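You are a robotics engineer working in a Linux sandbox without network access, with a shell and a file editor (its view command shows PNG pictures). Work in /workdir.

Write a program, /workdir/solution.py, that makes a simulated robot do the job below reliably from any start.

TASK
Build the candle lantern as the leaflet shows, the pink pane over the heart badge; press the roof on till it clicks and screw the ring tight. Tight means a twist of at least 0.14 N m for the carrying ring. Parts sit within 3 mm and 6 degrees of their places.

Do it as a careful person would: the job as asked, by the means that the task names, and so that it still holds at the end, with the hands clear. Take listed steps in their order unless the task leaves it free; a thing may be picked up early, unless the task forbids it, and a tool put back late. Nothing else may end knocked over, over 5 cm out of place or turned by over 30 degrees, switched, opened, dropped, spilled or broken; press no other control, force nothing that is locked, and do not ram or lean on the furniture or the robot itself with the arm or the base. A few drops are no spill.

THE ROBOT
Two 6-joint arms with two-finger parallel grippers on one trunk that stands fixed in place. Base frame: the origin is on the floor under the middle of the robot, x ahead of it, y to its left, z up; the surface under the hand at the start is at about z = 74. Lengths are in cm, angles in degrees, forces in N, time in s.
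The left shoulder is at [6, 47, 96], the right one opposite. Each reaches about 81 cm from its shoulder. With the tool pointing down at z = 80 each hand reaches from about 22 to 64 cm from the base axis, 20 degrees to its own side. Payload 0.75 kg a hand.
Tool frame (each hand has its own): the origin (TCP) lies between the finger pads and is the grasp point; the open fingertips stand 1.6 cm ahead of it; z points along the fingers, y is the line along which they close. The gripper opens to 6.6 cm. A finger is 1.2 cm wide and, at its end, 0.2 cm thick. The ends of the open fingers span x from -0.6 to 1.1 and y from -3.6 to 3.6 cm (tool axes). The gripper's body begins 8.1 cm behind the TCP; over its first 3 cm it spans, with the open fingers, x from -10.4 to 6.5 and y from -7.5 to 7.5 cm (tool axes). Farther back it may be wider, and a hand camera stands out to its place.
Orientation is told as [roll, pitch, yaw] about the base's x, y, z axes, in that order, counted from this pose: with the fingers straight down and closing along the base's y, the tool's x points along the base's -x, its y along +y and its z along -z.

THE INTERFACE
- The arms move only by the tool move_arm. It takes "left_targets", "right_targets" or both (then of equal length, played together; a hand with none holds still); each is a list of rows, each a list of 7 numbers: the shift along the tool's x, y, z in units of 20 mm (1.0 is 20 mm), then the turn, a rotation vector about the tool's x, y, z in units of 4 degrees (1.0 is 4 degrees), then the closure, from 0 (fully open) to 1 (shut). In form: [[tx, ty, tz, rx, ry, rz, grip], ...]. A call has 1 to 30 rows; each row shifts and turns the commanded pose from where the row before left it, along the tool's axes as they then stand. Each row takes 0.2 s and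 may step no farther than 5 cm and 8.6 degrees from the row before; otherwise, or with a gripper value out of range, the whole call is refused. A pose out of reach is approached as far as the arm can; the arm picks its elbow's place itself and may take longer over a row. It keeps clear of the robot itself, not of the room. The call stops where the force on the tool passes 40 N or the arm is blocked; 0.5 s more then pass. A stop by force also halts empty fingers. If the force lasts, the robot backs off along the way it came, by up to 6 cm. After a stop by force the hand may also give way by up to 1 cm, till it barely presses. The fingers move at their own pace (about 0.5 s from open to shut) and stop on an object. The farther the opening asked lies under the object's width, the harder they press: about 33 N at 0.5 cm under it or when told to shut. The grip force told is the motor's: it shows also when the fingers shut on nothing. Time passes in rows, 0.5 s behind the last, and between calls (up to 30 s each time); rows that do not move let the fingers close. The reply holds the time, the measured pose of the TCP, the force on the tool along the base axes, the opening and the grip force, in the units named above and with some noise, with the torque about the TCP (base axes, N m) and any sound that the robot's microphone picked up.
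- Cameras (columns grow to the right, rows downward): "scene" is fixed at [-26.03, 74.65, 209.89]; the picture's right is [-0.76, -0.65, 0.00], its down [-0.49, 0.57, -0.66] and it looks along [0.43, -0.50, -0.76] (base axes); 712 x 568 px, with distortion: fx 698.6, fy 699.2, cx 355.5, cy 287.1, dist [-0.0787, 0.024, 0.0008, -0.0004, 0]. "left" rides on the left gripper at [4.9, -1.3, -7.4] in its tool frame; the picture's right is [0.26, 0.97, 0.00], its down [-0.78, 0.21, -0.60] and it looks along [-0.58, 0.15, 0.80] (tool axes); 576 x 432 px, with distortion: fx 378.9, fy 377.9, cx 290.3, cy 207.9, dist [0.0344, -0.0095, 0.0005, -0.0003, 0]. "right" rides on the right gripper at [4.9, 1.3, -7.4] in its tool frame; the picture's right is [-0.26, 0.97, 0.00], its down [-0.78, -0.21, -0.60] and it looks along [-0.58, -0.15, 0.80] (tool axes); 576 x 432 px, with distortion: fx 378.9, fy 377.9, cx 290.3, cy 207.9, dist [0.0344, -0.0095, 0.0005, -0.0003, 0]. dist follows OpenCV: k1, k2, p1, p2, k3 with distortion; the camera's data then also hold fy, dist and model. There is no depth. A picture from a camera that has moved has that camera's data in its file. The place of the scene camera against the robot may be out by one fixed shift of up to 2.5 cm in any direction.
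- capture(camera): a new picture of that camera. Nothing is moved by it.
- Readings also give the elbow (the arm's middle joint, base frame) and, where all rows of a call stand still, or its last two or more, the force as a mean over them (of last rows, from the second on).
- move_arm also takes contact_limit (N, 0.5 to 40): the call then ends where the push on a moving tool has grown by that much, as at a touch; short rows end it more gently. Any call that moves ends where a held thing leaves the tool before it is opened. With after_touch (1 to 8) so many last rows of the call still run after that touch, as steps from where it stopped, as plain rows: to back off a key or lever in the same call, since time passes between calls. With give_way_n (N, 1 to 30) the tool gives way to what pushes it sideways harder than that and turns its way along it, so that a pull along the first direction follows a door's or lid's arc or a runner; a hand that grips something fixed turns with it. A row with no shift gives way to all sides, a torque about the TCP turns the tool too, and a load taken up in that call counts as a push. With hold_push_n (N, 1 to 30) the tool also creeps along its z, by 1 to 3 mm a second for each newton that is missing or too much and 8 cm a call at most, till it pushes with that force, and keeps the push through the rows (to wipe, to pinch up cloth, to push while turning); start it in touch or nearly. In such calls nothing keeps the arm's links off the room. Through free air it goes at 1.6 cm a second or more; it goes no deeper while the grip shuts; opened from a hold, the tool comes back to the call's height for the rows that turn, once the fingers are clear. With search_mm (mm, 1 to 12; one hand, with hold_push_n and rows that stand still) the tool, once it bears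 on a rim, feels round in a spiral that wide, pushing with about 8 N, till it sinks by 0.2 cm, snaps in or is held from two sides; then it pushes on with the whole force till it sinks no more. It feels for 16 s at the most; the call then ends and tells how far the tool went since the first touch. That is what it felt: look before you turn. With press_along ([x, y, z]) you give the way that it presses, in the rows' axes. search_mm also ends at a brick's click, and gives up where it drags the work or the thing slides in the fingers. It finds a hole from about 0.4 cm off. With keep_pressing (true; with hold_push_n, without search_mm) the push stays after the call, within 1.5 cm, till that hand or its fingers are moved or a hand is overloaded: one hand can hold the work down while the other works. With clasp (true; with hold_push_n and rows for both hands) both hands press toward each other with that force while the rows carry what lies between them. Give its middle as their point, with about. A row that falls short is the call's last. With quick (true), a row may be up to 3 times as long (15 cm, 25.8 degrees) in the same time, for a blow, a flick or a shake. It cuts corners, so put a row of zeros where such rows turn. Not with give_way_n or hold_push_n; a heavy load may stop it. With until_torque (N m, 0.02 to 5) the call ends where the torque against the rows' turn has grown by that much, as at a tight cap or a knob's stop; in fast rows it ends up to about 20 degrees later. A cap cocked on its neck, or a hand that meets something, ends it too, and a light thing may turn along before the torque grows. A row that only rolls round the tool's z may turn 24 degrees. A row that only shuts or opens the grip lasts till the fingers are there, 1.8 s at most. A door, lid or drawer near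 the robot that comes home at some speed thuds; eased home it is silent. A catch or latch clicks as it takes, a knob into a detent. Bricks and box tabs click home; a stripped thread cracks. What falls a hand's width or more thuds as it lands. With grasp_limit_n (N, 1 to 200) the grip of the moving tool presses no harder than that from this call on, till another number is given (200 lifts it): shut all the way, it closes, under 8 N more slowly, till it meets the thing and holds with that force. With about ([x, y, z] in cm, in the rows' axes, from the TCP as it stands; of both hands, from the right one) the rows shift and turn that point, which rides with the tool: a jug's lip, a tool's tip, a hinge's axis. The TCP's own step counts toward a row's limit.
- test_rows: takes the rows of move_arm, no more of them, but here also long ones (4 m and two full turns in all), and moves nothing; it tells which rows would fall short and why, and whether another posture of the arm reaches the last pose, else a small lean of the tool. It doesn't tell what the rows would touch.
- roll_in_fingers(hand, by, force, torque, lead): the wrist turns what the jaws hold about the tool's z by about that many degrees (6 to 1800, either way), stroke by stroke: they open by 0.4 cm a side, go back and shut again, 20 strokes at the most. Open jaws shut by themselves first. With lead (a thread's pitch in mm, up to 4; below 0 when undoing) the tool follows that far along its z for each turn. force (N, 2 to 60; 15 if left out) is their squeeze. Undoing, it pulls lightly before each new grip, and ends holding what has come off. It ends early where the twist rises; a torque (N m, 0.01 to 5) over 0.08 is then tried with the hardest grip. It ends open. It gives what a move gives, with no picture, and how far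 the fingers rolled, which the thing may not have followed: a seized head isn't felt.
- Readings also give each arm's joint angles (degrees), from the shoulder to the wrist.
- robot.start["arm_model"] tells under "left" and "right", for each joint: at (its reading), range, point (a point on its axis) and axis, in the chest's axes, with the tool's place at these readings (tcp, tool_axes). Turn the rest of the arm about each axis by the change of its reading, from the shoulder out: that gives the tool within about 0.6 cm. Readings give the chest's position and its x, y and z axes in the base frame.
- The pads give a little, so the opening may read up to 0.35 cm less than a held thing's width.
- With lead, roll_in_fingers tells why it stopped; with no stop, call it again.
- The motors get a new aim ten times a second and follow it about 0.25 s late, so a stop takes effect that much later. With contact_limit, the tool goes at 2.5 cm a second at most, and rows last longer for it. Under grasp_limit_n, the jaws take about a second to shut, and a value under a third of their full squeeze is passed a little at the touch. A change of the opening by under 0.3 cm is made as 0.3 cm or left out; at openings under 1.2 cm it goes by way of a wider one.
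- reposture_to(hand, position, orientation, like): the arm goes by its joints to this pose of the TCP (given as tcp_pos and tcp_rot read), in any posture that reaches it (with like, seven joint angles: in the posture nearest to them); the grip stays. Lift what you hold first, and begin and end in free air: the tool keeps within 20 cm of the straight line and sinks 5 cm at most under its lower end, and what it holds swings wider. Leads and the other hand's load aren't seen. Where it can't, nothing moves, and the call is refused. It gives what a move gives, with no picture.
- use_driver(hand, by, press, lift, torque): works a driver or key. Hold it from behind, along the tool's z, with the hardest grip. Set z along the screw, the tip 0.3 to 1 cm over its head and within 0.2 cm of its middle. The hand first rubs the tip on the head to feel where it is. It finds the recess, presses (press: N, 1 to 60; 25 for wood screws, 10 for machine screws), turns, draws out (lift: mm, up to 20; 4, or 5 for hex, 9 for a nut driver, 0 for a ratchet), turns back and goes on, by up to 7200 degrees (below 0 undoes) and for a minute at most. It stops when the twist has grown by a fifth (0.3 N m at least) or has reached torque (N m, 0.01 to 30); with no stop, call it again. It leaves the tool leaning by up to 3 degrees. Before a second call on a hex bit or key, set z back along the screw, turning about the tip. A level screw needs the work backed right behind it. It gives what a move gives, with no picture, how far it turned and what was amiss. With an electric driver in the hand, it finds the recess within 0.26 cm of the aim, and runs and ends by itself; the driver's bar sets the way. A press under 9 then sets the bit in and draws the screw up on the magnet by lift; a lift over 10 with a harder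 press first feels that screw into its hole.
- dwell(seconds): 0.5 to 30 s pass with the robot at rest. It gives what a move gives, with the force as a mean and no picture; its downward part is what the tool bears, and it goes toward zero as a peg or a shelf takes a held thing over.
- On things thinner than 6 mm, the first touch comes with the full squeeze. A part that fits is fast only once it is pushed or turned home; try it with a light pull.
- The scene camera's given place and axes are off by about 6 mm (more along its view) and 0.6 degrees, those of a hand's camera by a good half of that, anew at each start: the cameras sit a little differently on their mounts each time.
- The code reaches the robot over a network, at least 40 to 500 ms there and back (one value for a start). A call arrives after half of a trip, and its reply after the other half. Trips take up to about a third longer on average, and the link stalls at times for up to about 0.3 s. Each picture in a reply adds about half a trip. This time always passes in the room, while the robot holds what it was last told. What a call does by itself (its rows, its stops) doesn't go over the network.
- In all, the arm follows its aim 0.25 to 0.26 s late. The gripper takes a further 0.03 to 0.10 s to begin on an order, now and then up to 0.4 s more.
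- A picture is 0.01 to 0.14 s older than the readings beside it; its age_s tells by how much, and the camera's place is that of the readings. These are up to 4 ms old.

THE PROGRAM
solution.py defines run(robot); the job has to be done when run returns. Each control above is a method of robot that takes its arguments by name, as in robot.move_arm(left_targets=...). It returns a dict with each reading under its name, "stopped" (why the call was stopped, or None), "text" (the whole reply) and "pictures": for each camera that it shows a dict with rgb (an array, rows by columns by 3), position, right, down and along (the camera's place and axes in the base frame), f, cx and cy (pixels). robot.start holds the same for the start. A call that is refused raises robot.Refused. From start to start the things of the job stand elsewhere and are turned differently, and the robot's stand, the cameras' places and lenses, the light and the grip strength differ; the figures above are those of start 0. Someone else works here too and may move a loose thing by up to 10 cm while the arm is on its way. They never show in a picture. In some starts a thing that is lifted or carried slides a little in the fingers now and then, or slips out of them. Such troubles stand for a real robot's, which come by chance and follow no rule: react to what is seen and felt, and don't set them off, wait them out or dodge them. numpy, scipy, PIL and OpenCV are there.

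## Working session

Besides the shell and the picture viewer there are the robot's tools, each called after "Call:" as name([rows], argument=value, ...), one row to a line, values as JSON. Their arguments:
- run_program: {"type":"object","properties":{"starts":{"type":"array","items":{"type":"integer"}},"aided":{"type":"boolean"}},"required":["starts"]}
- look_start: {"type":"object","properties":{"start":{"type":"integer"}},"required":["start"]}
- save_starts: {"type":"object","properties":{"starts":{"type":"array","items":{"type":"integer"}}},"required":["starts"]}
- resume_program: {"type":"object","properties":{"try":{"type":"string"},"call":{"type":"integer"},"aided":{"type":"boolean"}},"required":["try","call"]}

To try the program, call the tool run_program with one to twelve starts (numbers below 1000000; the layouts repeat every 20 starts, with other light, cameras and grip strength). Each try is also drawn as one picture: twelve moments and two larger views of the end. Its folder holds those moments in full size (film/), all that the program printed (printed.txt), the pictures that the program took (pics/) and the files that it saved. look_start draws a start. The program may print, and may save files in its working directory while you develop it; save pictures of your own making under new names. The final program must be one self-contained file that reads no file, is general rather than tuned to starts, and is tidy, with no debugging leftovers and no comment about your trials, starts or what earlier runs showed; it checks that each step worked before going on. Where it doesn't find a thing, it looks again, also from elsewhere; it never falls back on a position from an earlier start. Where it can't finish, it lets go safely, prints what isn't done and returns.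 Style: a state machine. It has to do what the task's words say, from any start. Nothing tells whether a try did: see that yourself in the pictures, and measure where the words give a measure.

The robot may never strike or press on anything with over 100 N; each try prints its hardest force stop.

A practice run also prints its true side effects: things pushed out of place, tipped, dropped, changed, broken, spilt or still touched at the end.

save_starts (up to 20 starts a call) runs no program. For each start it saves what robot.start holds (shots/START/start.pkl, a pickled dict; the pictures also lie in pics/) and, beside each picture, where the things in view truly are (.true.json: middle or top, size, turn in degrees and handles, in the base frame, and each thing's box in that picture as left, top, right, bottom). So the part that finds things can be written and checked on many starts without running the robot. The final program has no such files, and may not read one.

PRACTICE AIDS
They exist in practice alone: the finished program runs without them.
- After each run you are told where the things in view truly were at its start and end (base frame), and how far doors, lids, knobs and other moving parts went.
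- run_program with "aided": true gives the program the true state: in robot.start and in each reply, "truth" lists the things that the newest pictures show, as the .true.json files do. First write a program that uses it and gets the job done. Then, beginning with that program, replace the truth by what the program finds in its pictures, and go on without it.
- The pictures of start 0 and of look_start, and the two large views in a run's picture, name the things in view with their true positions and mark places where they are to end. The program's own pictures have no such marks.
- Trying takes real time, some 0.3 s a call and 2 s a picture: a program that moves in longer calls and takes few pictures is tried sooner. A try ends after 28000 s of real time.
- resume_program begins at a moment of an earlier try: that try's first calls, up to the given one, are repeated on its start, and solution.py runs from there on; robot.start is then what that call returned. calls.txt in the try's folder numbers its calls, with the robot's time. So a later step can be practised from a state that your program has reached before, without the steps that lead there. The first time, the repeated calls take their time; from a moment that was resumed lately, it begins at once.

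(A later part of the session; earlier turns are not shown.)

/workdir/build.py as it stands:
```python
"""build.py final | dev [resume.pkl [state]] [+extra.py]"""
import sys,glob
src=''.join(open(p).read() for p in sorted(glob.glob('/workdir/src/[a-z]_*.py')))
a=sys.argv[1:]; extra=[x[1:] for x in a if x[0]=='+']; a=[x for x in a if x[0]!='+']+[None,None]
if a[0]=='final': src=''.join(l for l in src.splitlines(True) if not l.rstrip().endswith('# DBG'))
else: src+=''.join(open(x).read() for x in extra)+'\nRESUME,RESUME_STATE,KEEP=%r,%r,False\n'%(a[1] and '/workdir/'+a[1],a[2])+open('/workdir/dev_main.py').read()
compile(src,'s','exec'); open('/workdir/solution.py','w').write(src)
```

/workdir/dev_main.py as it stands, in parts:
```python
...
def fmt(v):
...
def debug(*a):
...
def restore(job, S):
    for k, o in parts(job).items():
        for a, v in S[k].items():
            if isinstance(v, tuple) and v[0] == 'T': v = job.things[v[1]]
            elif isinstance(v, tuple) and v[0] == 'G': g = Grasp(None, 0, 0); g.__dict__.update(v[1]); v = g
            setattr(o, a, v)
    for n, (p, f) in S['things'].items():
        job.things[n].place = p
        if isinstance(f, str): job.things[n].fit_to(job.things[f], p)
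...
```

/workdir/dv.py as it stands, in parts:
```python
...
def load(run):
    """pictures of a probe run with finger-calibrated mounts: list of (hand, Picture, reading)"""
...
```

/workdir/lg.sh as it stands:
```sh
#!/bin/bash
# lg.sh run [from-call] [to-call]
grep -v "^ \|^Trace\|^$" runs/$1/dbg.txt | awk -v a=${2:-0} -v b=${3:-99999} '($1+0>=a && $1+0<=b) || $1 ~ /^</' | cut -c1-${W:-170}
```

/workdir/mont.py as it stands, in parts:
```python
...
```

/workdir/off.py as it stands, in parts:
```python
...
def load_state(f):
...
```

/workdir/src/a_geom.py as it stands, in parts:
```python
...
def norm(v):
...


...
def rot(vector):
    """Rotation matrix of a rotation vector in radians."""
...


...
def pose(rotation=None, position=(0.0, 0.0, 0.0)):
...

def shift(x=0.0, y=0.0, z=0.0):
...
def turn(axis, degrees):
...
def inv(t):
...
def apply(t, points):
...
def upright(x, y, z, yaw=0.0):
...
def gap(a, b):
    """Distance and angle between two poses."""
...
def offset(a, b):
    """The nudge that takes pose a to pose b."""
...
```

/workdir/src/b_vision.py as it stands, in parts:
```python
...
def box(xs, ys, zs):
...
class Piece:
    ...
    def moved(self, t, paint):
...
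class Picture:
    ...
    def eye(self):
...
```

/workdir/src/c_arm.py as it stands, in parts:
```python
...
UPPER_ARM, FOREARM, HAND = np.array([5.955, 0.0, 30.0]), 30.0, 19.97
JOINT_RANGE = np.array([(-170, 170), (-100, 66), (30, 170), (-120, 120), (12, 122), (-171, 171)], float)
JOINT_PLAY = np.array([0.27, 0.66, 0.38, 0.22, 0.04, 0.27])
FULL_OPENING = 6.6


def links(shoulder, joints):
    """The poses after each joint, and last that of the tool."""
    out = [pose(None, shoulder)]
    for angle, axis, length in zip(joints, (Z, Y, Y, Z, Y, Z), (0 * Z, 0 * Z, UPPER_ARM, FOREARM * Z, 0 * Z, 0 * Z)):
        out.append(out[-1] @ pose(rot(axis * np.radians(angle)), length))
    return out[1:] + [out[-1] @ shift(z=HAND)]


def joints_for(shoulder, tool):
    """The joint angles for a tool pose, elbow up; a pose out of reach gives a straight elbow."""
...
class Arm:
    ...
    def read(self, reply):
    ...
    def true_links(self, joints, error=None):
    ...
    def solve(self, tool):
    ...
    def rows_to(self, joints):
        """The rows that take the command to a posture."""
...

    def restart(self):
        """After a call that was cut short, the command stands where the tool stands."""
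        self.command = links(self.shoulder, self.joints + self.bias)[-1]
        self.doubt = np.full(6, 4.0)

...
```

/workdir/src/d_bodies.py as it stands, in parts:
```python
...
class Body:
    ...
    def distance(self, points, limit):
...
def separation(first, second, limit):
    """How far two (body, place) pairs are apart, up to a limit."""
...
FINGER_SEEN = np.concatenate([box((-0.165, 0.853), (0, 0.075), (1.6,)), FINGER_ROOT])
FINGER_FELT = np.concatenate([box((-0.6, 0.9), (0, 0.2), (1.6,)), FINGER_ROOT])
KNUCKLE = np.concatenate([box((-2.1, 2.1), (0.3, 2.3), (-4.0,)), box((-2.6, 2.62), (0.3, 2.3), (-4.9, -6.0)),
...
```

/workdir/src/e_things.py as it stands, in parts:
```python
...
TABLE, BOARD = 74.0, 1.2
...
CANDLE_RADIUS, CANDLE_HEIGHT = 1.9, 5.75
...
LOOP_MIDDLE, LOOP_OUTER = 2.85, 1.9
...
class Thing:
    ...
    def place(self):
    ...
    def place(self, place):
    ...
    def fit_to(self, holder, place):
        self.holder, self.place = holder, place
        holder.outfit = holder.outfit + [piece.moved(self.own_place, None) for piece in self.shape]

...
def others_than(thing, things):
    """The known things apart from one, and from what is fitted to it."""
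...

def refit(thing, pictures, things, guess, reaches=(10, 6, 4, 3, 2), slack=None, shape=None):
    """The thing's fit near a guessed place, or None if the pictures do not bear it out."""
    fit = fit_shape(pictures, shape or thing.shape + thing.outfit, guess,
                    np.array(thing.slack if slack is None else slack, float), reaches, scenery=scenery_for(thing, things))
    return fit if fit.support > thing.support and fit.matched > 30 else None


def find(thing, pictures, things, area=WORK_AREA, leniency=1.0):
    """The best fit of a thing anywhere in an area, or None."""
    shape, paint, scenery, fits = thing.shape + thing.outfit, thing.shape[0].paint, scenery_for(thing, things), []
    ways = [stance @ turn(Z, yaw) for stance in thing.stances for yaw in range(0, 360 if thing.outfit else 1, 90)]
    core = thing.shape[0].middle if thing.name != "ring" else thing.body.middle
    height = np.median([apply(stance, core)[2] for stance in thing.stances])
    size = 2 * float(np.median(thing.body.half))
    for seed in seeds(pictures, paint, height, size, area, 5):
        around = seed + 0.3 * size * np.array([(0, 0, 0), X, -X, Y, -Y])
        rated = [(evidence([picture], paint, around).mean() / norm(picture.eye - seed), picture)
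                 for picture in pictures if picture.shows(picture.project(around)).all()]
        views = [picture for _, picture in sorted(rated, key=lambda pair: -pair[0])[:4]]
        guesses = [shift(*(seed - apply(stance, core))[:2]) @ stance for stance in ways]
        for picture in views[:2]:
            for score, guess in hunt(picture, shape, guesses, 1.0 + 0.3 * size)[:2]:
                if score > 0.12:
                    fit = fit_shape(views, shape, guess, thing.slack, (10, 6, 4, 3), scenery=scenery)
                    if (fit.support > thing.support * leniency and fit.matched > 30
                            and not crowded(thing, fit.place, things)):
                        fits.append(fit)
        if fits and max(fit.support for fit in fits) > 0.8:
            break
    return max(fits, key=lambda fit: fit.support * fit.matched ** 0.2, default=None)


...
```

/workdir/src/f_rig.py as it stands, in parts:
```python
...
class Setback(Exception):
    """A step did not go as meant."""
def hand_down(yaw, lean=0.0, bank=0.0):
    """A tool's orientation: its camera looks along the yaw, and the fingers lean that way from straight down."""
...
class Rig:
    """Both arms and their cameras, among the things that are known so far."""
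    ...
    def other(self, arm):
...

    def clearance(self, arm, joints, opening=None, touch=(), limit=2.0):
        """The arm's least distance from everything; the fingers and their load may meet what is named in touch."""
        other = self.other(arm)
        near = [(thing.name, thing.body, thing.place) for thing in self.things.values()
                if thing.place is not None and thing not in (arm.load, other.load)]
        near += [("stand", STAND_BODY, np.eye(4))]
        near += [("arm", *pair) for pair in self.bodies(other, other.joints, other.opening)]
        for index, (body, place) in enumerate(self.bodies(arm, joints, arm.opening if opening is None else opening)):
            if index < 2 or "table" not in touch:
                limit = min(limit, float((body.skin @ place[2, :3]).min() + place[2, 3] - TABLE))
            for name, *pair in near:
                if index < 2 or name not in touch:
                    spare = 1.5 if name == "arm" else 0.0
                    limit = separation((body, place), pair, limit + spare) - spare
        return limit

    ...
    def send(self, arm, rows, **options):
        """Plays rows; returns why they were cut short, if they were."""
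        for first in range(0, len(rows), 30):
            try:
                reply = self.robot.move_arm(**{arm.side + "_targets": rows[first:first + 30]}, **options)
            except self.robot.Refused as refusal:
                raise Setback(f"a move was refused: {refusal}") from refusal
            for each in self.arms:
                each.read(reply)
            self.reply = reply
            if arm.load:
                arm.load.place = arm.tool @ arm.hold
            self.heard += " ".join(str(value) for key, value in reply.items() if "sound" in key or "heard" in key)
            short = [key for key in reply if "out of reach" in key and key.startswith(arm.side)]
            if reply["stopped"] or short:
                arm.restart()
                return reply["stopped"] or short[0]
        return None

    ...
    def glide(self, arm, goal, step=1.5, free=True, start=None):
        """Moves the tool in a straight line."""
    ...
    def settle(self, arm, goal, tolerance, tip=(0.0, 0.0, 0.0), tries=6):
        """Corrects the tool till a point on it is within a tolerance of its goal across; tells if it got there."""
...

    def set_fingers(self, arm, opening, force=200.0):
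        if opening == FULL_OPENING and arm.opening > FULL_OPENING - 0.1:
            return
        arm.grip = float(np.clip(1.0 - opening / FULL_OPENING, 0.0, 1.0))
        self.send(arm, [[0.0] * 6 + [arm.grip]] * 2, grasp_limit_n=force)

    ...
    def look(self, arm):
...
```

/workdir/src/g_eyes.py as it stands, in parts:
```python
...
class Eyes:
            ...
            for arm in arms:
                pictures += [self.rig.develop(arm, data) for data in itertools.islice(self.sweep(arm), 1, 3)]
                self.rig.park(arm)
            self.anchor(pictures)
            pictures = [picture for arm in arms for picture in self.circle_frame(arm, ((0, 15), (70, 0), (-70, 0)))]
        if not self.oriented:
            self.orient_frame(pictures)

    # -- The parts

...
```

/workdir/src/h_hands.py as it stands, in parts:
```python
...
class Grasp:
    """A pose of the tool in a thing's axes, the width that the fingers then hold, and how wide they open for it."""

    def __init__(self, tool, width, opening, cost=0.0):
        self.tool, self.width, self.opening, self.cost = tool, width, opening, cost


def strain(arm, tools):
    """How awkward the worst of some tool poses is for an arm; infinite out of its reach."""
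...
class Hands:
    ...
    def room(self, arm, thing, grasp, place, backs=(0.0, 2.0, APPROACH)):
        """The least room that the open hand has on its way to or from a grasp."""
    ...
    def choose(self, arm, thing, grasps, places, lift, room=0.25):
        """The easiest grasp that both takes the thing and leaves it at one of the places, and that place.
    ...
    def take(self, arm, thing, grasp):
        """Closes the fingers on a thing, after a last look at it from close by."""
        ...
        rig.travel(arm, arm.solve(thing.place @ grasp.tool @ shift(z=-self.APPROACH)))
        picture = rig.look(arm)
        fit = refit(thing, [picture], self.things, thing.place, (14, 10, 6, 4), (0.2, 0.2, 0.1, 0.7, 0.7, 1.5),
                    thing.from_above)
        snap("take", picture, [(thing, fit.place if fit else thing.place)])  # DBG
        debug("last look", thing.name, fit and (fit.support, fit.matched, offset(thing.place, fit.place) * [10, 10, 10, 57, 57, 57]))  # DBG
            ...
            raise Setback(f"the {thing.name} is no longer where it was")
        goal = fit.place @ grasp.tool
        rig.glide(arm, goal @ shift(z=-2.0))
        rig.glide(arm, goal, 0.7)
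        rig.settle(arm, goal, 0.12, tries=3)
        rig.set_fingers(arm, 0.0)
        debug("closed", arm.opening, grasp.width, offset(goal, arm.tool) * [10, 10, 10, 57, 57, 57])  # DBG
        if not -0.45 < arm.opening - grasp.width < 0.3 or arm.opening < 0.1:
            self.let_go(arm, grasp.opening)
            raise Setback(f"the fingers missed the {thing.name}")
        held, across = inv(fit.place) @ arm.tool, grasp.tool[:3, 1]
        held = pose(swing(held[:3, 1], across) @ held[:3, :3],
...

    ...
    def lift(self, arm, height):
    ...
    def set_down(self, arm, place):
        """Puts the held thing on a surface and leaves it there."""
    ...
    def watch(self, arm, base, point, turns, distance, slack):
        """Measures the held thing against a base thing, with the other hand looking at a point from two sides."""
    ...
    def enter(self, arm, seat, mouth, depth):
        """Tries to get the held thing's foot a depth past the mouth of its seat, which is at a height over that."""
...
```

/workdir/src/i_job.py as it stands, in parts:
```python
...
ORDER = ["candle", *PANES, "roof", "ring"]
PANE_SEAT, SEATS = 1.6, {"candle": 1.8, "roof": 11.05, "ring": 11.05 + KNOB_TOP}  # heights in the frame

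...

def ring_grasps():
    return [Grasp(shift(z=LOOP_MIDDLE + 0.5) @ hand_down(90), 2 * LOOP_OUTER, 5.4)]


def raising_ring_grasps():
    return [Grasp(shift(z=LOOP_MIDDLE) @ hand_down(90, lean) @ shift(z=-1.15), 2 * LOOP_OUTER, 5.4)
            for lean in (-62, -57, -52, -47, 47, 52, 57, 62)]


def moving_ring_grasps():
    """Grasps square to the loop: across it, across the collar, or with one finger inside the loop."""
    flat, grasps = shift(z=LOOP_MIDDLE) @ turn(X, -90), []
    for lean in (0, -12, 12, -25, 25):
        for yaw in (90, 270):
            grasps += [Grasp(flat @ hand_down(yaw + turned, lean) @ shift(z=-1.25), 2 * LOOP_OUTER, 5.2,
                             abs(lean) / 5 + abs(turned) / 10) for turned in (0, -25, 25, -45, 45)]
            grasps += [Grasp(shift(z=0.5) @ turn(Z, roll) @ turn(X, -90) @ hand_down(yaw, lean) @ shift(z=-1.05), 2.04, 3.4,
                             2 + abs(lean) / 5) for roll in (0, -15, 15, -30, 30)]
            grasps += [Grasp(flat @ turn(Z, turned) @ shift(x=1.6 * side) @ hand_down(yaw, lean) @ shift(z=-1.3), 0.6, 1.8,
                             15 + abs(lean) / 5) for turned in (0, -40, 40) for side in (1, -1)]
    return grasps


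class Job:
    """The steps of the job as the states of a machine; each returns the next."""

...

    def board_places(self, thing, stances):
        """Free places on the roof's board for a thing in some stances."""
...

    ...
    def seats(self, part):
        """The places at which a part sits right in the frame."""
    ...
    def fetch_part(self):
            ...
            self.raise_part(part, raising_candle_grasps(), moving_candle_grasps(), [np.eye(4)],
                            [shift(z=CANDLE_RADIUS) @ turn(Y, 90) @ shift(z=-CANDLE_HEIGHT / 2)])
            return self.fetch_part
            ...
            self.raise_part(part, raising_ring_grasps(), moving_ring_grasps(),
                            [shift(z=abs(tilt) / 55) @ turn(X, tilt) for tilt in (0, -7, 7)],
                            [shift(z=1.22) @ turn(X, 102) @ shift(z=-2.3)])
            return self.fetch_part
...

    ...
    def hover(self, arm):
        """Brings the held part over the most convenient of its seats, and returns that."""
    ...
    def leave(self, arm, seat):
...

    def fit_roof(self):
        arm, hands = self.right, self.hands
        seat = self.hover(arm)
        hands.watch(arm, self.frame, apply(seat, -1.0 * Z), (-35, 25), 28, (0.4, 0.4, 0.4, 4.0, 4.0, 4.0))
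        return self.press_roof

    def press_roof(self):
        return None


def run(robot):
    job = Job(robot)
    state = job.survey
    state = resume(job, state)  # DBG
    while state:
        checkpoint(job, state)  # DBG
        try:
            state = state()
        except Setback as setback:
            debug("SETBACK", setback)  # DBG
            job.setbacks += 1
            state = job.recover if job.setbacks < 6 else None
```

```bash
cd /workdir && cat > p3.py <<'E'
from off import *
job=load_state('runs/014_start0/state_247.pkl'); arm=job.right
L=pickle.load(open('runs/015_start0/log.pkl','rb'))
K=np.array([43,265,227,10.4,37,10.4])
def jac(arm,q):
    T=links(arm.shoulder,q)[-1]
    return np.column_stack([offset(T,links(arm.shoulder,q+s*1e-3)[-1]) for s in np.eye(6)])/np.radians(1e-3)*np.array([.01]*3+[1]*3)[:,None]
cmd=arm.command
for n,name,k,r in L:
    for row in k['right_targets']: cmd=cmd@pose(rot(np.radians(np.array(row[3:6])*4)),np.array(row[:3])*2)
    arm.read(r); dq=joints_for(arm.shoulder,cmd)-arm.joints-arm.bias
    J=jac(arm,arm.joints); W=-np.linalg.solve(J.T,K*np.radians(dq))
    tau=J.T@np.concatenate([r['right_contact_force'],r['right_torque']])
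    print(n,fmt(dq),fmt(W[:3]),fmt(W[3:]*100),r['right_contact_force'],r['right_torque'],'dq from F',fmt(-np.degrees(tau/K)))
E
python p3.py
```

```text
248 [0.2 -0.1 0.1 -0.1 -0.1 -0.1] [2.1 3.4 0.3] [-74.5 45.9 2.3] [-2.7, -4.0, -1.3] [0.03, 0.05, 0.01] dq from F [-0.4 -0.2 -0.4 -0.8 -1.5 0.1]
249 [0.1 0.0 -0.0 0.1 0.2 0.2] [-0.3 -1.1 -0.2] [31.1 -12.1 1.4] [-2.4, -3.2, -0.4] [-0.07, -0.01, -0.08] dq from F [-0.4 -0.1 -0.3 -0.5 -1.3 -0.5]
250 [0.1 -0.0 0.0 0.2 0.2 -0.1] [0.5 0.8 -0.1] [-5.6 -0.6 -1.8] [0.5, 2.1, -0.6] [-0.02, 0.05, 0.0] dq from F [-0.3 -0.1 0.1 -0.8 0.6 -0.0]
251 [0.1 0.0 -0.2 -0.1 0.6 0.5] [-2.7 -5.8 -2.3] [149.6 -66.4 -0.3] [1.6, 3.5, 0.2] [-0.06, 0.07, -0.02] dq from F [-0.1 0.0 0.2 -0.5 1.1 -0.1]
252 [0.1 -0.1 -0.1 0.1 0.4 -0.1] [-0.9 -1.9 -2.0] [62.0 -30.1 -4.1] [-1.4, -2.3, -2.3] [0.05, -0.05, -0.03] dq from F [-0.1 -0.3 -0.3 0.0 -0.7 -0.2]
253 [0.1 -0.4 0.0 -0.0 0.4 0.1] [3.6 6.3 -2.0] [-105.5 62.9 6.9] [0.9, 3.6, -0.8] [-0.07, 0.09, 0.03] dq from F [-0.6 -0.1 0.2 -1.2 1.0 0.1]
254 [0.0 -0.0 0.2 0.2 0.1 0.0] [2.5 4.6 0.9] [-86.2 40.9 4.5] [1.6, 4.4, 4.5] [-0.35, 0.16, 0.01] dq from F [-0.4 0.5 0.5 -0.8 0.8 -0.0]
255 [0.1 0.2 0.6 0.0 -0.5 0.1] [6.1 11.2 6.3] [-248.8 128.8 14.7] [1.1, 1.5, 8.1] [-0.32, 0.19, -0.07] dq from F [0.3 0.8 0.6 -0.3 -0.1 -0.5]
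256 [0.1 0.7 0.9 0.1 -1.0 0.0] [6.6 12.2 11.0] [-298.5 148.5 14.8] [-1.9, -4.0, 10.9] [-0.19, 0.04, -0.09] dq from F [0.2 1.1 0.4 -0.1 -1.7 -0.5]
257 [0.1 0.6 0.9 0.1 -1.0 -0.0] [7.2 13.5 11.3] [-326.0 162.4 16.1] [-2.8, -4.3, 8.4] [-0.26, 0.03, -0.02] dq from F [-0.4 0.8 0.2 -0.4 -2.0 -0.2]
258 [0.1 0.7 0.8 -0.0 -0.7 0.0] [5.1 9.3 10.2] [-227.0 114.0 12.3] [-2.1, -4.0, 13.9] [-0.4, 0.17, -0.06] dq from F [0.0 1.4 0.6 -0.5 -2.1 -0.4]
259 [0.1 1.0 0.2 -0.0 0.3 0.1] [-6.2 -12.4 5.1] [263.1 -137.2 -11.3] [-2.1, -5.5, 20.1] [-0.53, 0.32, 0.01] dq from F [0.4 2.0 0.9 -0.3 -2.8 -0.1]
260 [0.1 1.4 -0.6 0.1 1.7 0.0] [-19.6 -37.6 -1.4] [848.0 -445.2 -40.0] [-3.3, -5.7, 29.4] [-0.65, 0.34, 0.01] dq from F [-0.3 3.0 1.5 -1.5 -3.1 -0.1]
261 [0.1 1.4 -0.6 0.1 1.7 0.0] [-19.6 -37.6 -1.4] [848.0 -445.2 -40.0] [-6.4, -10.6, 26.1] [-0.48, 0.28, 0.0] dq from F [-0.7 2.6 0.9 -2.0 -4.6 -0.1]
```

```bash
cd /workdir && python - <<'E'
import re
def sub(f,a,b,c=1):
    s=open(f).read(); assert a in s,(f,a); open(f,'w').write(s.replace(a,b,c))
sub('src/c_arm.py','FULL_OPENING = 6.6\n','JOINT_STIFFNESS = np.array([43.0, 265.0, 227.0, 10.4, 37.0, 10.4])  # N m per radian\nFULL_OPENING = 6.6\n')
sub('src/c_arm.py','''    def restart(self):''','''    def wind_up(self, joints, force):
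        """How far the command has to lie beyond a posture for the tool to push straight down with a force."""
        chain = self.true_links(joints)
        torques = [np.cross(chain[-1][:3, 3] - link[:3, 3], -force * Z) @ link[:3, :3] @ axis / 100
                   for link, axis in zip(chain, JOINT_AXES)]
        return np.degrees(torques / JOINT_STIFFNESS)

    def restart(self):''')
sub('src/c_arm.py','zip(joints, (Z, Y, Y, Z, Y, Z), (0','zip(joints, JOINT_AXES, (0')
sub('src/c_arm.py','JOINT_RANGE =','JOINT_AXES = (Z, Y, Y, Z, Y, Z)\nJOINT_RANGE =')
sub('src/f_rig.py','''    def set_fingers(self''','''    def push(self, arm, posture, forces):
        """Bears straight down from a posture with one force after the other, a row for each."""
        rows = [row for force in forces for row in arm.rows_to(posture + arm.bias + arm.wind_up(posture, force))]
        return self.send(arm, rows)

    def set_fingers(self''')
sub('src/f_rig.py','''            self.heard += " ".join(str(value) for key, value in reply.items() if "sound" in key or "heard" in key)''','''            self.heard += str(reply.get("heard", ""))''')
sub('src/i_job.py','"candle": 1.8','"candle": 1.6')
sub('src/e_things.py','def refit(thing, pictures, things, guess, reaches=(10, 6, 4, 3, 2), slack=None, shape=None):','def refit(thing, pictures, things, guess, reaches=(10, 6, 4, 3, 2), slack=None, shape=None, leniency=1.0):')
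sub('src/e_things.py','return fit if fit.support > thing.support and','return fit if fit.support > thing.support * leniency and')
sub('src/h_hands.py','thing.from_above)\n','thing.from_above, 0.55)\n')
E
cat > x1.py <<'E'
def _rep(self, tag, arm, seat):
    r = self.rig.reply
    debug(tag, offset(seat, arm.load.place)[:3] @ seat[:3, :3] * 10, np.degrees(offset(seat, arm.load.place)[3:]), 'F', np.array(r['right_contact_force']), 'T', np.array(r['right_torque'])*100, arm.opening, r['stopped'])
def _press(self):
    arm, hands, rig = self.right, self.hands, self.rig
    seat = min(self.seats(arm.load), key=lambda s: gap(s, arm.load.place)[1])
    debug('in', hands.enter(arm, seat, 0.75, 0.75)); _rep(self, 'in', arm, seat)
    posture, before = arm.joints, 0
    for f in (8, 14, 20, 25, 30, 34):
        rig.push(arm, posture, np.linspace(before, f, 6)); _rep(self, 'push %d' % f, arm, seat); before = f
    rig.push(arm, posture, np.linspace(before, 0, 6)); _rep(self, 'off', arm, seat)
    return self.leave(arm, seat)
Job.press_roof = _press
def _ring(self):
    arm, hands = self.right, self.hands
    seat = self.hover(arm)
    hands.watch(arm, self.things['roof'], apply(seat, 0.0 * Z), (-35, 25), 22, (0.4, 0.3, 0.4, 8.0, 8.0, 5.0))
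    return self.screw_ring
Job.fit_ring = _ring
def screw_ring(self): return None
Job.screw_ring = screw_ring
E
python build.py dev runs/014_start0/state_247.pkl +x1.py
```

```text
(no output)
```

Call:
resume_program(try="014_start0", call=247)

```text
start 0: the program ran to its end; ended at 909 s after 188 calls; force stops 0; side effects: none; picture: runs/016_start0/film.png
truly, at the start (base frame, cm): lantern frame middle [36.9, 5.3, 79.9], turned -138.0 degrees; cream lantern candle middle [30.0, -27.0, 78.1], turned -127.0 degrees; pink pane middle [45.1, 24.0, 80.3], turned -76.0 degrees; yellow pane middle [35.4, 21.6, 80.3], turned -76.0 degrees; blue pane middle [50.0, 25.2, 80.3], turned -76.0 degrees; green pane middle [40.3, 22.8, 80.3], turned -76.0 degrees; lantern roof middle [47.1, -24.9, 78.1], turned -158.0 degrees; carrying ring middle [41.0, -12.3, 75.9], turned 157.0 degrees; roof board middle [38.1, -17.2, 75.0], turned -71.0 degrees; pane board middle [42.7, 23.4, 75.5], turned -76.0 degrees
truly, at the end (base frame, cm): lantern frame middle [28.3, -1.1, 79.9], turned -124.0 degrees; pink pane middle [25.1, 1.1, 80.6], turned -124.0 degrees; green pane middle [30.6, 2.2, 80.6], turned -34.0 degrees; lantern roof middle [28.4, -1.1, 88.3], turned -124.0 degrees; carrying ring middle [38.1, -17.5, 75.9], turned 30.0 degrees; pane board middle [42.6, 23.4, 75.5], turned -76.0 degrees; roof board middle [38.1, -17.2, 75.0], turned -71.0 degrees
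calls 435 t 909
```

```bash
cd /workdir && ./lg.sh 016_start0 | head -70
```

```text
247 0s == STATE _press
250 538s hover [0.2 0.3 1.5]
251 540s sunk [-0.1 -0.4 -6.2]
251 540s in True
251 540s in [-0.1 -0.4 1.3] [0.1 0.1 0.2] F [-2.0 -3.0 -1.3] T [8.0 -20.0 6.0] 2.88 None
252 542s push 8 [-0.1 -0.3 1.1] [0.2 0.1 0.2] F [0.6 2.6 6.7] T [-17.0 -11.0 -7.0] 2.88 None
253 544s push 14 [0.0 -0.3 1.0] [0.1 -0.0 0.2] F [1.4 3.5 12.7] T [-14.0 -3.0 -4.0] 2.88 None
254 546s push 20 [0.0 -0.2 1.1] [0.3 -0.1 0.2] F [2.5 5.0 18.4] T [-11.0 2.0 -2.0] 2.88 None
255 547s push 25 [0.1 -0.2 1.1] [0.3 -0.1 0.2] F [1.8 2.5 21.1] T [12.0 -4.0 -7.0] 2.88 None
256 549s REPLY move_arm None {'heard': 'snap'}
256 549s push 30 [-0.3 0.2 -0.1] [0.3 -0.1 0.2] F [2.4 3.9 26.6] T [10.0 -18.0 -2.0] 2.88 None
257 551s push 34 [-0.3 0.2 -0.3] [0.3 -0.1 0.2] F [2.5 6.1 28.1] T [0 -3.0 -3.0] 2.90 None
258 553s off [-0.7 0.1 -0.6] [0.3 -0.1 0.3] F [0 2.4 -2.9] T [17.0 -23.0 0] 2.88 None
260 556s == STATE fetch_part
267 571s inspect ring 2 (0.66 185 <40.74 -14.01 76.51 y160.5 t106.4>)
267 571s chosen ring 9.54 <40.95 -13.75 77.40 y122.6 t170.2> <36.87 -15.95 77.82 y-30.0 t167.0> 2.04
270 576s last look ring (0.65 104 [0.6 0.4 -1.2 0.3 0.1 0.4])
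273 581s closed 1.90 2.04 [0.4 0.8 0.7 0.3 -0.0 -0.2]
279 595s == STATE fetch_part
284 603s inspect ring 2 (0.66 202 <36.58 -15.84 76.52 y51.0 t105.1>)
284 603s chosen ring 3.66 <37.22 -16.24 77.40 y-51.7 t164.5> <37.05 -17.22 77.79 y-102.8 t160.9> 2.04
287 612s last look ring (0.77 126 [0.3 -1.4 -3.5 1.0 -0.1 -1.0])
291 618s closed 1.86 2.04 [0.6 0.5 0.7 -0.3 -0.5 -0.1]
297 630s == STATE fetch_part
302 637s inspect ring 2 (0.54 174 <36.63 -16.95 76.42 y91.9 t104.2>)
302 637s chosen ring 2.68 <37.37 -16.95 77.32 y-4.0 t165.8> <37.83 -15.61 77.82 y-60.0 t168.0> 2.04
305 645s last look ring (0.73 115 [0.8 -1.0 -3.1 0.4 0.4 -0.8])
309 652s closed 1.89 2.04 [0.8 -0.1 0.3 -0.1 -0.2 -0.0]
315 664s == STATE fetch_part
320 673s inspect ring 2 (0.60 205 <37.55 -15.07 76.49 y24.3 t102.5>)
320 673s chosen ring 5.94 <39.12 -17.41 77.12 y39.8 t176.6> <38.49 -17.51 77.55 y90.0 t174.8> 3.80
323 682s last look ring (0.58 99 [0.2 -1.1 -4.1 1.0 -0.5 -0.9])
326 688s closed 3.21 3.80 [-0.5 -0.2 1.6 -0.0 -0.0 -0.1]
328 691s SETBACK the fingers missed the ring
328 691s == STATE recover
329 695s == STATE check_frame
332 700s sight left None 0.96 False
334 703s sight left (91 0.67) 0.96 False
336 709s sight left None 0.96 False
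351 738s SETBACK the frame is not in sight
351 738s == STATE recover
351 738s == STATE check_frame
353 743s sight left None 0.96 False
355 746s sight left (73 0.57) 0.96 False
357 752s sight left (48 0.51) 0.96 False
372 781s SETBACK the frame is not in sight
372 781s == STATE recover
372 781s == STATE check_frame
374 786s sight left None 0.96 False
376 789s sight left (96 0.70) 0.96 False
378 795s sight left None 0.96 False
393 824s SETBACK the frame is not in sight
393 824s == STATE recover
393 824s == STATE check_frame
395 828s sight left None 0.96 False
397 832s sight left (92 0.68) 0.96 False
399 838s sight left None 0.96 False
414 866s SETBACK the frame is not in sight
414 866s == STATE recover
414 866s == STATE check_frame
416 871s sight left None 0.96 False
418 875s sight left (92 0.69) 0.96 False
420 881s sight left None 0.96 False
435 909s SETBACK the frame is not in sight
```

```bash
cd /workdir
cat > sub.py <<'E'
def sub(f,a,b,c=1):
    import glob
    f=glob.glob('/workdir/src/%s_*.py'%f)[0]
    s=open(f).read(); assert a in s,(f,a); open(f,'w').write(s.replace(a,b,c))
def cut(f,a,b,new):
    "replace from a up to (not including) b"
    import glob
    f=glob.glob('/workdir/src/%s_*.py'%f)[0]
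    s=open(f).read(); i=s.index(a); j=s.index(b,i+1) if b else len(s); open(f,'w').write(s[:i]+new+s[j:])
E
python - <<'E'
from sub import *
sub('d','box((-0.6, 0.9), (0, 0.2), (1.6,))','box((-0.17, 0.86), (0, 0.2), (1.6,))')
sub('e','holder.outfit + [piece.moved(self.own_place, None) for piece in self.shape]','holder.outfit + [piece.moved(self.own_place, piece.paint if self.name == "roof" else None)\n                                         for piece in self.shape]')
sub('e','''    core = thing.shape[0].middle if thing.name != "ring" else thing.body.middle
''','''    bulk = max((piece for piece in shape if piece.paint), key=lambda piece: piece.radius)
    core = thing.body.middle if thing.name == "ring" else bulk.middle
''')
sub('h','''(14, 10, 6, 4), (0.2, 0.2, 0.1, 0.7, 0.7, 1.5),
                    thing.from_above, 0.55)''','''(14, 10, 6, 4), slack, thing.from_above, 0.55)''')
sub('h','''        picture = rig.look(arm)
''','''        picture, plumb = rig.look(arm), np.abs(thing.place[2, :3]) > 0.8
        slack = np.concatenate([np.where(plumb, 0.02, 0.2), np.where(plumb, 1.5, 0.5)])
''')
cut('i','def ring_grasps','def moving_ring_grasps','''def ring_grasps():
    return [Grasp(shift(z=LOOP_MIDDLE + 0.2) @ hand_down(90) @ shift(x=-0.08), 2 * LOOP_OUTER, 5.4)]


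def tip_grasp(tool, depth, width, opening, cost):
    """A grasp with a point at a depth behind the middle of the fingertips."""
    return Grasp(tool @ shift(-0.34, 0.0, depth - 1.6), width, opening, cost - 20 * depth)


def raising_ring_grasps():
    return [tip_grasp(shift(z=LOOP_MIDDLE) @ hand_down(90, lean) @ shift(x=np.sign(-lean) * -0.1), depth,
                      2 * LOOP_OUTER, 5.2, 0.0)
            for lean in (-72, -66, -60, -54, 54, 60, 66, 72) for depth in (0.25, 0.35, 0.45, 0.6)]


''')
cut('i','def moving_ring_grasps','class Job','''def moving_ring_grasps():
    """Grasps square to the loop: across the collar, across the loop, or with one finger inside the loop."""
    flat, grasps = shift(z=LOOP_MIDDLE) @ turn(X, -90), []
    for lean, yaw in itertools.product((0, -12, 12, -25, 25), (90, 270)):
        hand, cost = hand_down(yaw, lean), abs(lean) / 5
        grasps += [tip_grasp(shift(z=0.45) @ turn(Z, roll) @ turn(X, -90) @ hand, 0.55, 2.04, 3.4, cost + abs(roll) / 10)
                   for roll in (0, -15, 15, -30, 30)]
        grasps += [tip_grasp(flat @ turn(Z, turned) @ hand, 0.4, 2 * LOOP_OUTER, 5.2, cost + abs(turned) / 10)
                   for turned in (0, -25, 25, -45, 45)]
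        grasps += [tip_grasp(flat @ turn(Z, turned) @ shift(x=1.6 * side) @ hand, 0.35, 0.6, 1.8, cost + 15)
                   for turned in (0, -40, 40) for side in (1, -1)]
    return grasps


''')
E
cat > p3.py <<'E'
from off import *
job=load_state('runs/016_start0/state_279.pkl'); arm=job.right; ring=job.things['ring']; hands=job.hands
print(fmt(job.things['roof board'].place), fmt(ring.place))
stand=[shift(z=np.sin(np.radians(abs(t)))*1.0) @ turn(X, t) for t in (0,-7,7,-14,14)]
P=job.board_places(ring,stand); print(len(P))
for yaw in range(0,360,30):
    ring.place=upright(38,-17,75.2,yaw)@shift(z=1.22) @ turn(X, 102) @ shift(z=-2.3)
    t=time.time(); g,p=hands.choose(arm,ring,raising_ring_grasps(),P,3.0,0.03)
    print(yaw, g and (fmt(ring.place@g.tool), g.cost, fmt(p), fmt(p@g.tool), fmt(arm.solve(ring.place@g.tool)), '%.2f'%hands.room(arm,ring,g,ring.place)), '%.1f'%(time.time()-t))
E
python p3.py
```

```text
<38.60 -16.94 74.09 y109.8 t0.2> <36.58 -15.95 76.69 y60.3 t101.9>
660
0 ('<38.00 -18.44 76.80 y-90.0 t132.0>', -12.0, '<38.60 -16.94 75.32 y0.0 t7.0>', '<38.60 -17.17 79.01 y90.0 t133.0>', '[22.0 34.0 120.9 89.9 44.3 35.9]', '0.30') 2.0
30 ('<38.38 -17.67 77.37 y120.0 t144.0>', -12.0, '<42.17 -20.97 75.44 y180.0 t14.0>', '<42.17 -21.34 78.48 y-90.0 t128.0>', '[25.4 37.0 102.2 48.4 55.5 -125.4]', '0.28') 3.0
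60 ('<39.08 -17.62 77.05 y-30.0 t150.0>', -12.0, '<42.70 -16.53 75.44 y0.0 t14.0>', '<42.70 -16.56 78.94 y90.0 t122.0>', '[29.2 43.4 86.3 29.9 70.3 46.3]', '0.29') 3.0
90 ('<39.25 -17.00 77.05 y0.0 t150.0>', -12.0, '<42.70 -16.53 75.44 y0.0 t14.0>', '<42.70 -16.56 78.94 y90.0 t122.0>', '[33.6 50.6 71.7 18.8 85.1 29.4]', '0.28') 2.5
120 ('<39.08 -16.38 77.05 y30.0 t150.0>', -12.0, '<42.70 -16.53 75.44 y0.0 t14.0>', '<42.70 -16.56 78.94 y90.0 t122.0>', '[39.4 55.0 62.6 7.4 93.7 9.5]', '0.28') 0.3
150 ('<38.62 -15.92 77.05 y60.0 t150.0>', -12.0, '<42.70 -16.53 75.44 y0.0 t14.0>', '<42.70 -16.56 78.94 y90.0 t122.0>', '[45.5 54.6 63.3 -4.5 93.0 -11.7]', '0.28') 0.8
180 None 5.7
210 None 2.1
240 ('<37.33 -16.62 77.37 y-30.0 t144.0>', -12.0, '<42.17 -20.97 75.44 y180.0 t14.0>', '<42.17 -21.34 78.48 y-90.0 t128.0>', '[58.6 35.9 104.5 -46.3 52.7 124.9]', '0.08') 3.0
270 ('<37.01 -17.00 77.30 y-0.0 t132.0>', -12.0, '<38.60 -16.94 75.44 y60.0 t14.0>', '<38.35 -16.80 78.69 y150.0 t140.0>', '[60.6 32.4 123.0 -90.9 42.0 145.4]', '0.29') 2.0
300 None 0.0
330 ('<37.62 -17.67 77.37 y60.0 t144.0>', -12.0, '<42.17 -20.97 75.44 y180.0 t14.0>', '<42.17 -21.34 78.48 y-90.0 t128.0>', '[35.5 25.3 128.0 117.3 16.1 -135.0]', '0.27') 0.3
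```

```bash
cd /workdir && python - <<'E'
from sub import *
cut('i','    def board_places','    # -- The parts','''    def free_spots(self, arm, thing):
        """The handiest few free places on the table or on the roof's board."""
        board, spots = self.things["roof board"], []
        for x, y in itertools.product(np.arange(self.eyes.table_edge + 5.0, 56.0, 2.0), np.arange(-50.0, 0.0, 2.0)):
            spot, others = np.array([x, y, TABLE]), others_than(thing, self.things)
            if board.place is not None and (np.abs(apply(inv(board.place), spot)[:2]) < (5.0, 7.8)).all():
                spot, others = spot + BOARD * Z, [other for other in others if other is not board]
                pegs = apply(board.place, [(3.4, -6.2, 0), (-3.4, 6.2, 0)])
                if np.linalg.norm((pegs - spot)[:, :2], axis=1).min() < 4.0:
                    continue
            room = min(other.body.distance(apply(inv(other.place), spot + [0.5 * Z, 3 * Z]), 12.0) for other in others)
            if room > 4.5:
                spots.append((abs(norm((spot - arm.shoulder)[:2]) - 40.0) / 2 - room, spot))
        chosen = []
        for _, spot in sorted(spots, key=lambda pair: pair[0]):
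            if len(chosen) < 3 and all(norm(spot - other) > 7.0 for other in chosen):
                chosen.append(spot)
        return [shift(*spot) @ turn(Z, yaw) for spot in chosen for yaw in range(0, 360, 30)]

    def raise_part(self, thing, raising, moving, standing, lying):
        """Stands a lying thing up or, where the hand cannot get at it for that, lays it where it can."""
        arm, hands, found = self.right, self.hands, thing.place
        spots = self.free_spots(arm, thing)
        stands = [spot @ stance for spot in spots for stance in standing]
        grasp, place = hands.choose(arm, thing, raising, stands, 3.0, 0.03)
        if grasp is None:
            beds = []
            for spot in spots:
                thing.place = spot @ lying
                if len(beds) < 10 and hands.choose(arm, thing, raising[1::4], stands, 3.0, 0.03)[0]:
                    beds.append(spot @ lying)
            thing.place = found
            grasp, place = hands.choose(arm, thing, moving, beds, 3.0, 0.03)
        if grasp is None:
            raise Setback(f"the {thing.name} lies where the hand cannot take it")
        hands.take(arm, thing, grasp)
        hands.lift(arm, 5.0)
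        hands.set_down(arm, place)

''')
sub('i','[shift(z=CANDLE_RADIUS) @ turn(Y, 90) @ shift(z=-CANDLE_HEIGHT / 2)])','shift(z=CANDLE_RADIUS) @ turn(Y, 90) @ shift(z=-CANDLE_HEIGHT / 2))')
sub('i','''for tilt in (0, -7, 7)],
                            [shift(z=1.22) @ turn(X, 102) @ shift(z=-2.3)])''','''for tilt in (0, -10, 10)],
                            shift(z=0.74) @ turn(X, 102) @ shift(z=-2.3))''')
cut('i','    def fit_roof','def run(robot)','''    def fit_roof(self):
        arm, hands = self.right, self.hands
        seat = self.hover(arm)
        for _ in range(3):
            hands.watch(arm, self.frame, apply(seat, -1.0 * Z), (-35, 25), 28, (0.4, 0.4, 0.4, 4.0, 4.0, 4.0))
            if hands.enter(arm, seat, 0.75, 0.75):
                break
        else:
            raise Setback("the roof does not go over the posts")
        posture, pushed, self.rig.heard = arm.joints, 0.0, ""
        for force in (14.0, 21.0, 26.0, 30.0, 34.0, 37.0):
            self.rig.push(arm, posture, np.linspace(pushed, force, 6))
            pushed = force
            debug("push", force, self.rig.reply["right_contact_force"], offset(seat, arm.load.place) * [10, 10, 10, 57, 57, 57])  # DBG
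            if self.rig.heard:
                break
        self.rig.push(arm, posture, np.linspace(pushed, 0.0, 4))
        if not self.rig.heard:
            self.hands.lift(arm, 2.5)
            raise Setback("the roof does not click")
        return self.leave(arm, seat)

    def fit_ring(self):
        arm, hands = self.right, self.hands
        seat = self.hover(arm)
        hands.watch(arm, self.things["roof"], seat[:3, 3], (-35, 25), 22, (0.4, 0.3, 0.4, 5.0, 5.0, 5.0))
        return self.screw_ring

    def screw_ring(self):
        return None


''')
E
cat > p3.py <<'E'
from off import *
job=load_state('runs/016_start0/state_279.pkl'); arm=job.right; ring=job.things['ring']; hands=job.hands
stand=[shift(z=abs(tilt) / 55) @ turn(X, tilt) for tilt in (0, -10, 10)]
t=time.time(); S=job.free_spots(arm,ring); print([fmt(s) for s in S[::12]], time.time()-t)
P=[s@k for s in S for k in stand]
for yaw in range(0,360,30):
    ring.place=upright(38,-17,75.25,yaw)@shift(z=0.74) @ turn(X, 102) @ shift(z=-2.3)
    t=time.time(); g,p=hands.choose(arm,ring,raising_ring_grasps(),P,3.0,0.03)
    print(yaw, g and (fmt(ring.place@g.tool), g.cost, fmt(p), fmt(p@g.tool)[-7:], fmt(arm.solve(ring.place@g.tool)), '%.2f'%hands.room(arm,ring,g,ring.place)), '%.1f'%(time.time()-t))
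E
python p3.py
```

```text
['<45.00 -38.00 74.00 y0.0 t0.0>', '<45.00 -50.00 74.00 y0.0 t0.0>', '<39.00 -22.00 75.20 y0.0 t0.0>'] 0.07659125328063965
0 ('<38.00 -18.63 76.53 y-90.0 t132.0>', -7.0, '<45.00 -38.00 74.18 y0.0 t10.0>', 't136.0>', '[21.7 34.4 121.0 90.1 44.4 35.2]', '0.04') 0.4
30 ('<38.46 -17.79 77.15 y120.0 t144.0>', -7.0, '<39.00 -22.00 75.38 y180.0 t10.0>', 't124.0>', '[25.3 37.3 102.1 48.5 55.4 -125.7]', '0.05') 0.4
60 ('<38.79 -17.46 77.15 y150.0 t144.0>', -7.0, '<39.00 -22.00 75.38 y180.0 t10.0>', 't124.0>', '[27.7 45.8 83.9 33.7 75.2 -136.2]', '0.05') 0.7
90 ('<39.37 -17.00 76.84 y0.0 t150.0>', -7.0, '<45.00 -38.00 74.18 y0.0 t10.0>', 't118.0>', '[33.6 51.0 71.2 18.8 85.1 29.3]', '0.07') 0.6
120 ('<39.19 -16.31 76.84 y30.0 t150.0>', -7.0, '<45.00 -38.00 74.18 y0.0 t10.0>', 't118.0>', '[39.4 55.5 62.0 7.4 93.8 9.5]', '0.06') 0.1
150 ('<38.69 -15.81 76.84 y60.0 t150.0>', -7.0, '<45.00 -38.00 74.18 y0.0 t10.0>', 't118.0>', '[45.5 55.1 62.7 -4.5 93.1 -11.7]', '0.06') 0.1
180 None 0.5
210 None 0.5
240 ('<36.81 -16.31 76.84 y150.0 t150.0>', -7.0, '<45.00 -38.00 74.18 y0.0 t10.0>', 't118.0>', '[57.0 35.1 104.5 -39.7 49.4 -61.1]', '0.07') 0.8
270 ('<36.95 -17.00 77.10 y-0.0 t138.0>', -7.0, '<45.00 -50.00 74.18 y30.0 t10.0>', 't130.0>', '[58.5 30.7 121.8 -82.8 36.4 135.8]', '0.03') 0.4
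300 None 0.0
330 None 0.0
```

```bash
cd /workdir && python - <<'E'
from sub import *
sub('h','''    """A pose of the tool in a thing's axes, the width that the fingers then hold, and how wide they open for it."""

    def __init__(self, tool, width, opening, cost=0.0):
        self.tool, self.width, self.opening, self.cost = tool, width, opening, cost''','''    """A pose of the tool in a thing's axes, the width that the fingers then hold, and how wide they open for it.

    The dip lowers the hand a little farther, for the fingertips to rest on what a flat thing lies on.
    """

    def __init__(self, tool, width, opening, cost=0.0, dip=0.0):
        self.tool, self.width, self.opening, self.cost, self.dip = tool, width, opening, cost, dip''')
sub('h','''        goal = fit.place @ grasp.tool
        rig.glide(arm, goal @ shift(z=-2.0))
        rig.glide(arm, goal, 0.7)
        rig.settle(arm, goal, 0.12, tries=3)
''','''        goal = fit.place @ grasp.tool
        rig.glide(arm, goal @ shift(z=-2.0))
        if grasp.dip:
            rig.glide(arm, shift(z=0.35) @ goal, 0.7)
            rig.settle(arm, shift(z=0.35) @ goal, 0.08, tries=3)
            rig.glide(arm, shift(z=-grasp.dip) @ goal, 0.2, free=False)
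        else:
            rig.glide(arm, goal, 0.7)
            rig.settle(arm, goal, 0.12, tries=3)
''')
sub('i','width, opening, cost - 20 * depth)','width, opening, cost - 20 * depth, 0.15)')
sub('f','''            if index < 2 or "table" not in touch:
                limit = min(limit, float((body.skin @ place[2, :3]).min() + place[2, 3] - TABLE))
            for name, *pair in near:
                if index < 2 or name not in touch:
                    spare = 1.5 if name == "arm" else 0.0
                    limit = separation((body, place), pair, limit + spare) - spare''','''            bulky = 0.3 if index < 2 else 0.0
            limit = min(limit, float((body.skin @ place[2, :3]).min() + place[2, 3] - TABLE - bulky))
            for name, *pair in near:
                spare = 1.5 if name == "arm" else bulky
                limit = separation((body, place), pair, limit + spare) - spare''')
sub('f','''opening=None, touch=(), limit=2.0):
        """The arm's least distance from everything; the fingers and their load may meet what is named in touch."""''','''opening=None, limit=2.0):
        """The least distance of the arm and its load from everything."""''')
E
grep -n "touch=" src/*.py; python - <<'E'
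import pickle,sys
sys.path.insert(0,'/workdir')
from off import *
# rebuild nothing: the saved state only needs the dip attribute
E
sed -i 's/g = Grasp(None, 0, 0); g.__dict__/g = Grasp(None, 0, 0); g.__dict__/' dev_main.py
ls runs/016_start0/state_*|tr '\n' ' '; python build.py dev runs/016_start0/state_260.pkl
```

```text
runs/016_start0/state_247.pkl runs/016_start0/state_260.pkl runs/016_start0/state_279.pkl runs/016_start0/state_297.pkl runs/016_start0/state_315.pkl runs/016_start0/state_328.pkl runs/016_start0/state_329.pkl runs/016_start0/state_351.pkl runs/016_start0/state_372.pkl runs/016_start0/state_393.pkl runs/016_start0/state_414.pkl 
```

Call:
resume_program(try="016_start0", call=260)

```text
start 0: the program ran to its end; ended at 1024 s after 219 calls; force stops 0; side effects: none; picture: runs/017_start0/film.png
truly, at the start (base frame, cm): lantern frame middle [36.9, 5.3, 79.9], turned -138.0 degrees; cream lantern candle middle [30.0, -27.0, 78.1], turned -127.0 degrees; pink pane middle [45.1, 24.0, 80.3], turned -76.0 degrees; yellow pane middle [35.4, 21.6, 80.3], turned -76.0 degrees; blue pane middle [50.0, 25.2, 80.3], turned -76.0 degrees; green pane middle [40.3, 22.8, 80.3], turned -76.0 degrees; lantern roof middle [47.1, -24.9, 78.1], turned -158.0 degrees; carrying ring middle [41.0, -12.3, 75.9], turned 157.0 degrees; roof board middle [38.1, -17.2, 75.0], turned -71.0 degrees; pane board middle [42.7, 23.4, 75.5], turned -76.0 degrees
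truly, at the end (base frame, cm): lantern frame middle [28.3, -1.1, 79.9], turned -124.0 degrees; pink pane middle [25.1, 1.1, 80.6], turned -124.0 degrees; blue pane middle [31.7, -3.4, 80.6], turned -124.0 degrees; green pane middle [30.6, 2.2, 80.6], turned -34.0 degrees; lantern roof middle [28.4, -1.1, 88.3], turned -124.0 degrees; carrying ring middle [38.5, -21.9, 77.5], turned -172.0 degrees; roof board middle [38.1, -17.2, 75.0], turned -71.0 degrees; brass candle cup middle [42.5, -61.3, 75.6], turned -90.0 degrees; pane board middle [42.6, 23.4, 75.5], turned -76.0 degrees; brass candle cup middle [42.5, -65.3, 75.6], turned -90.0 degrees
calls 479 t 1024
```

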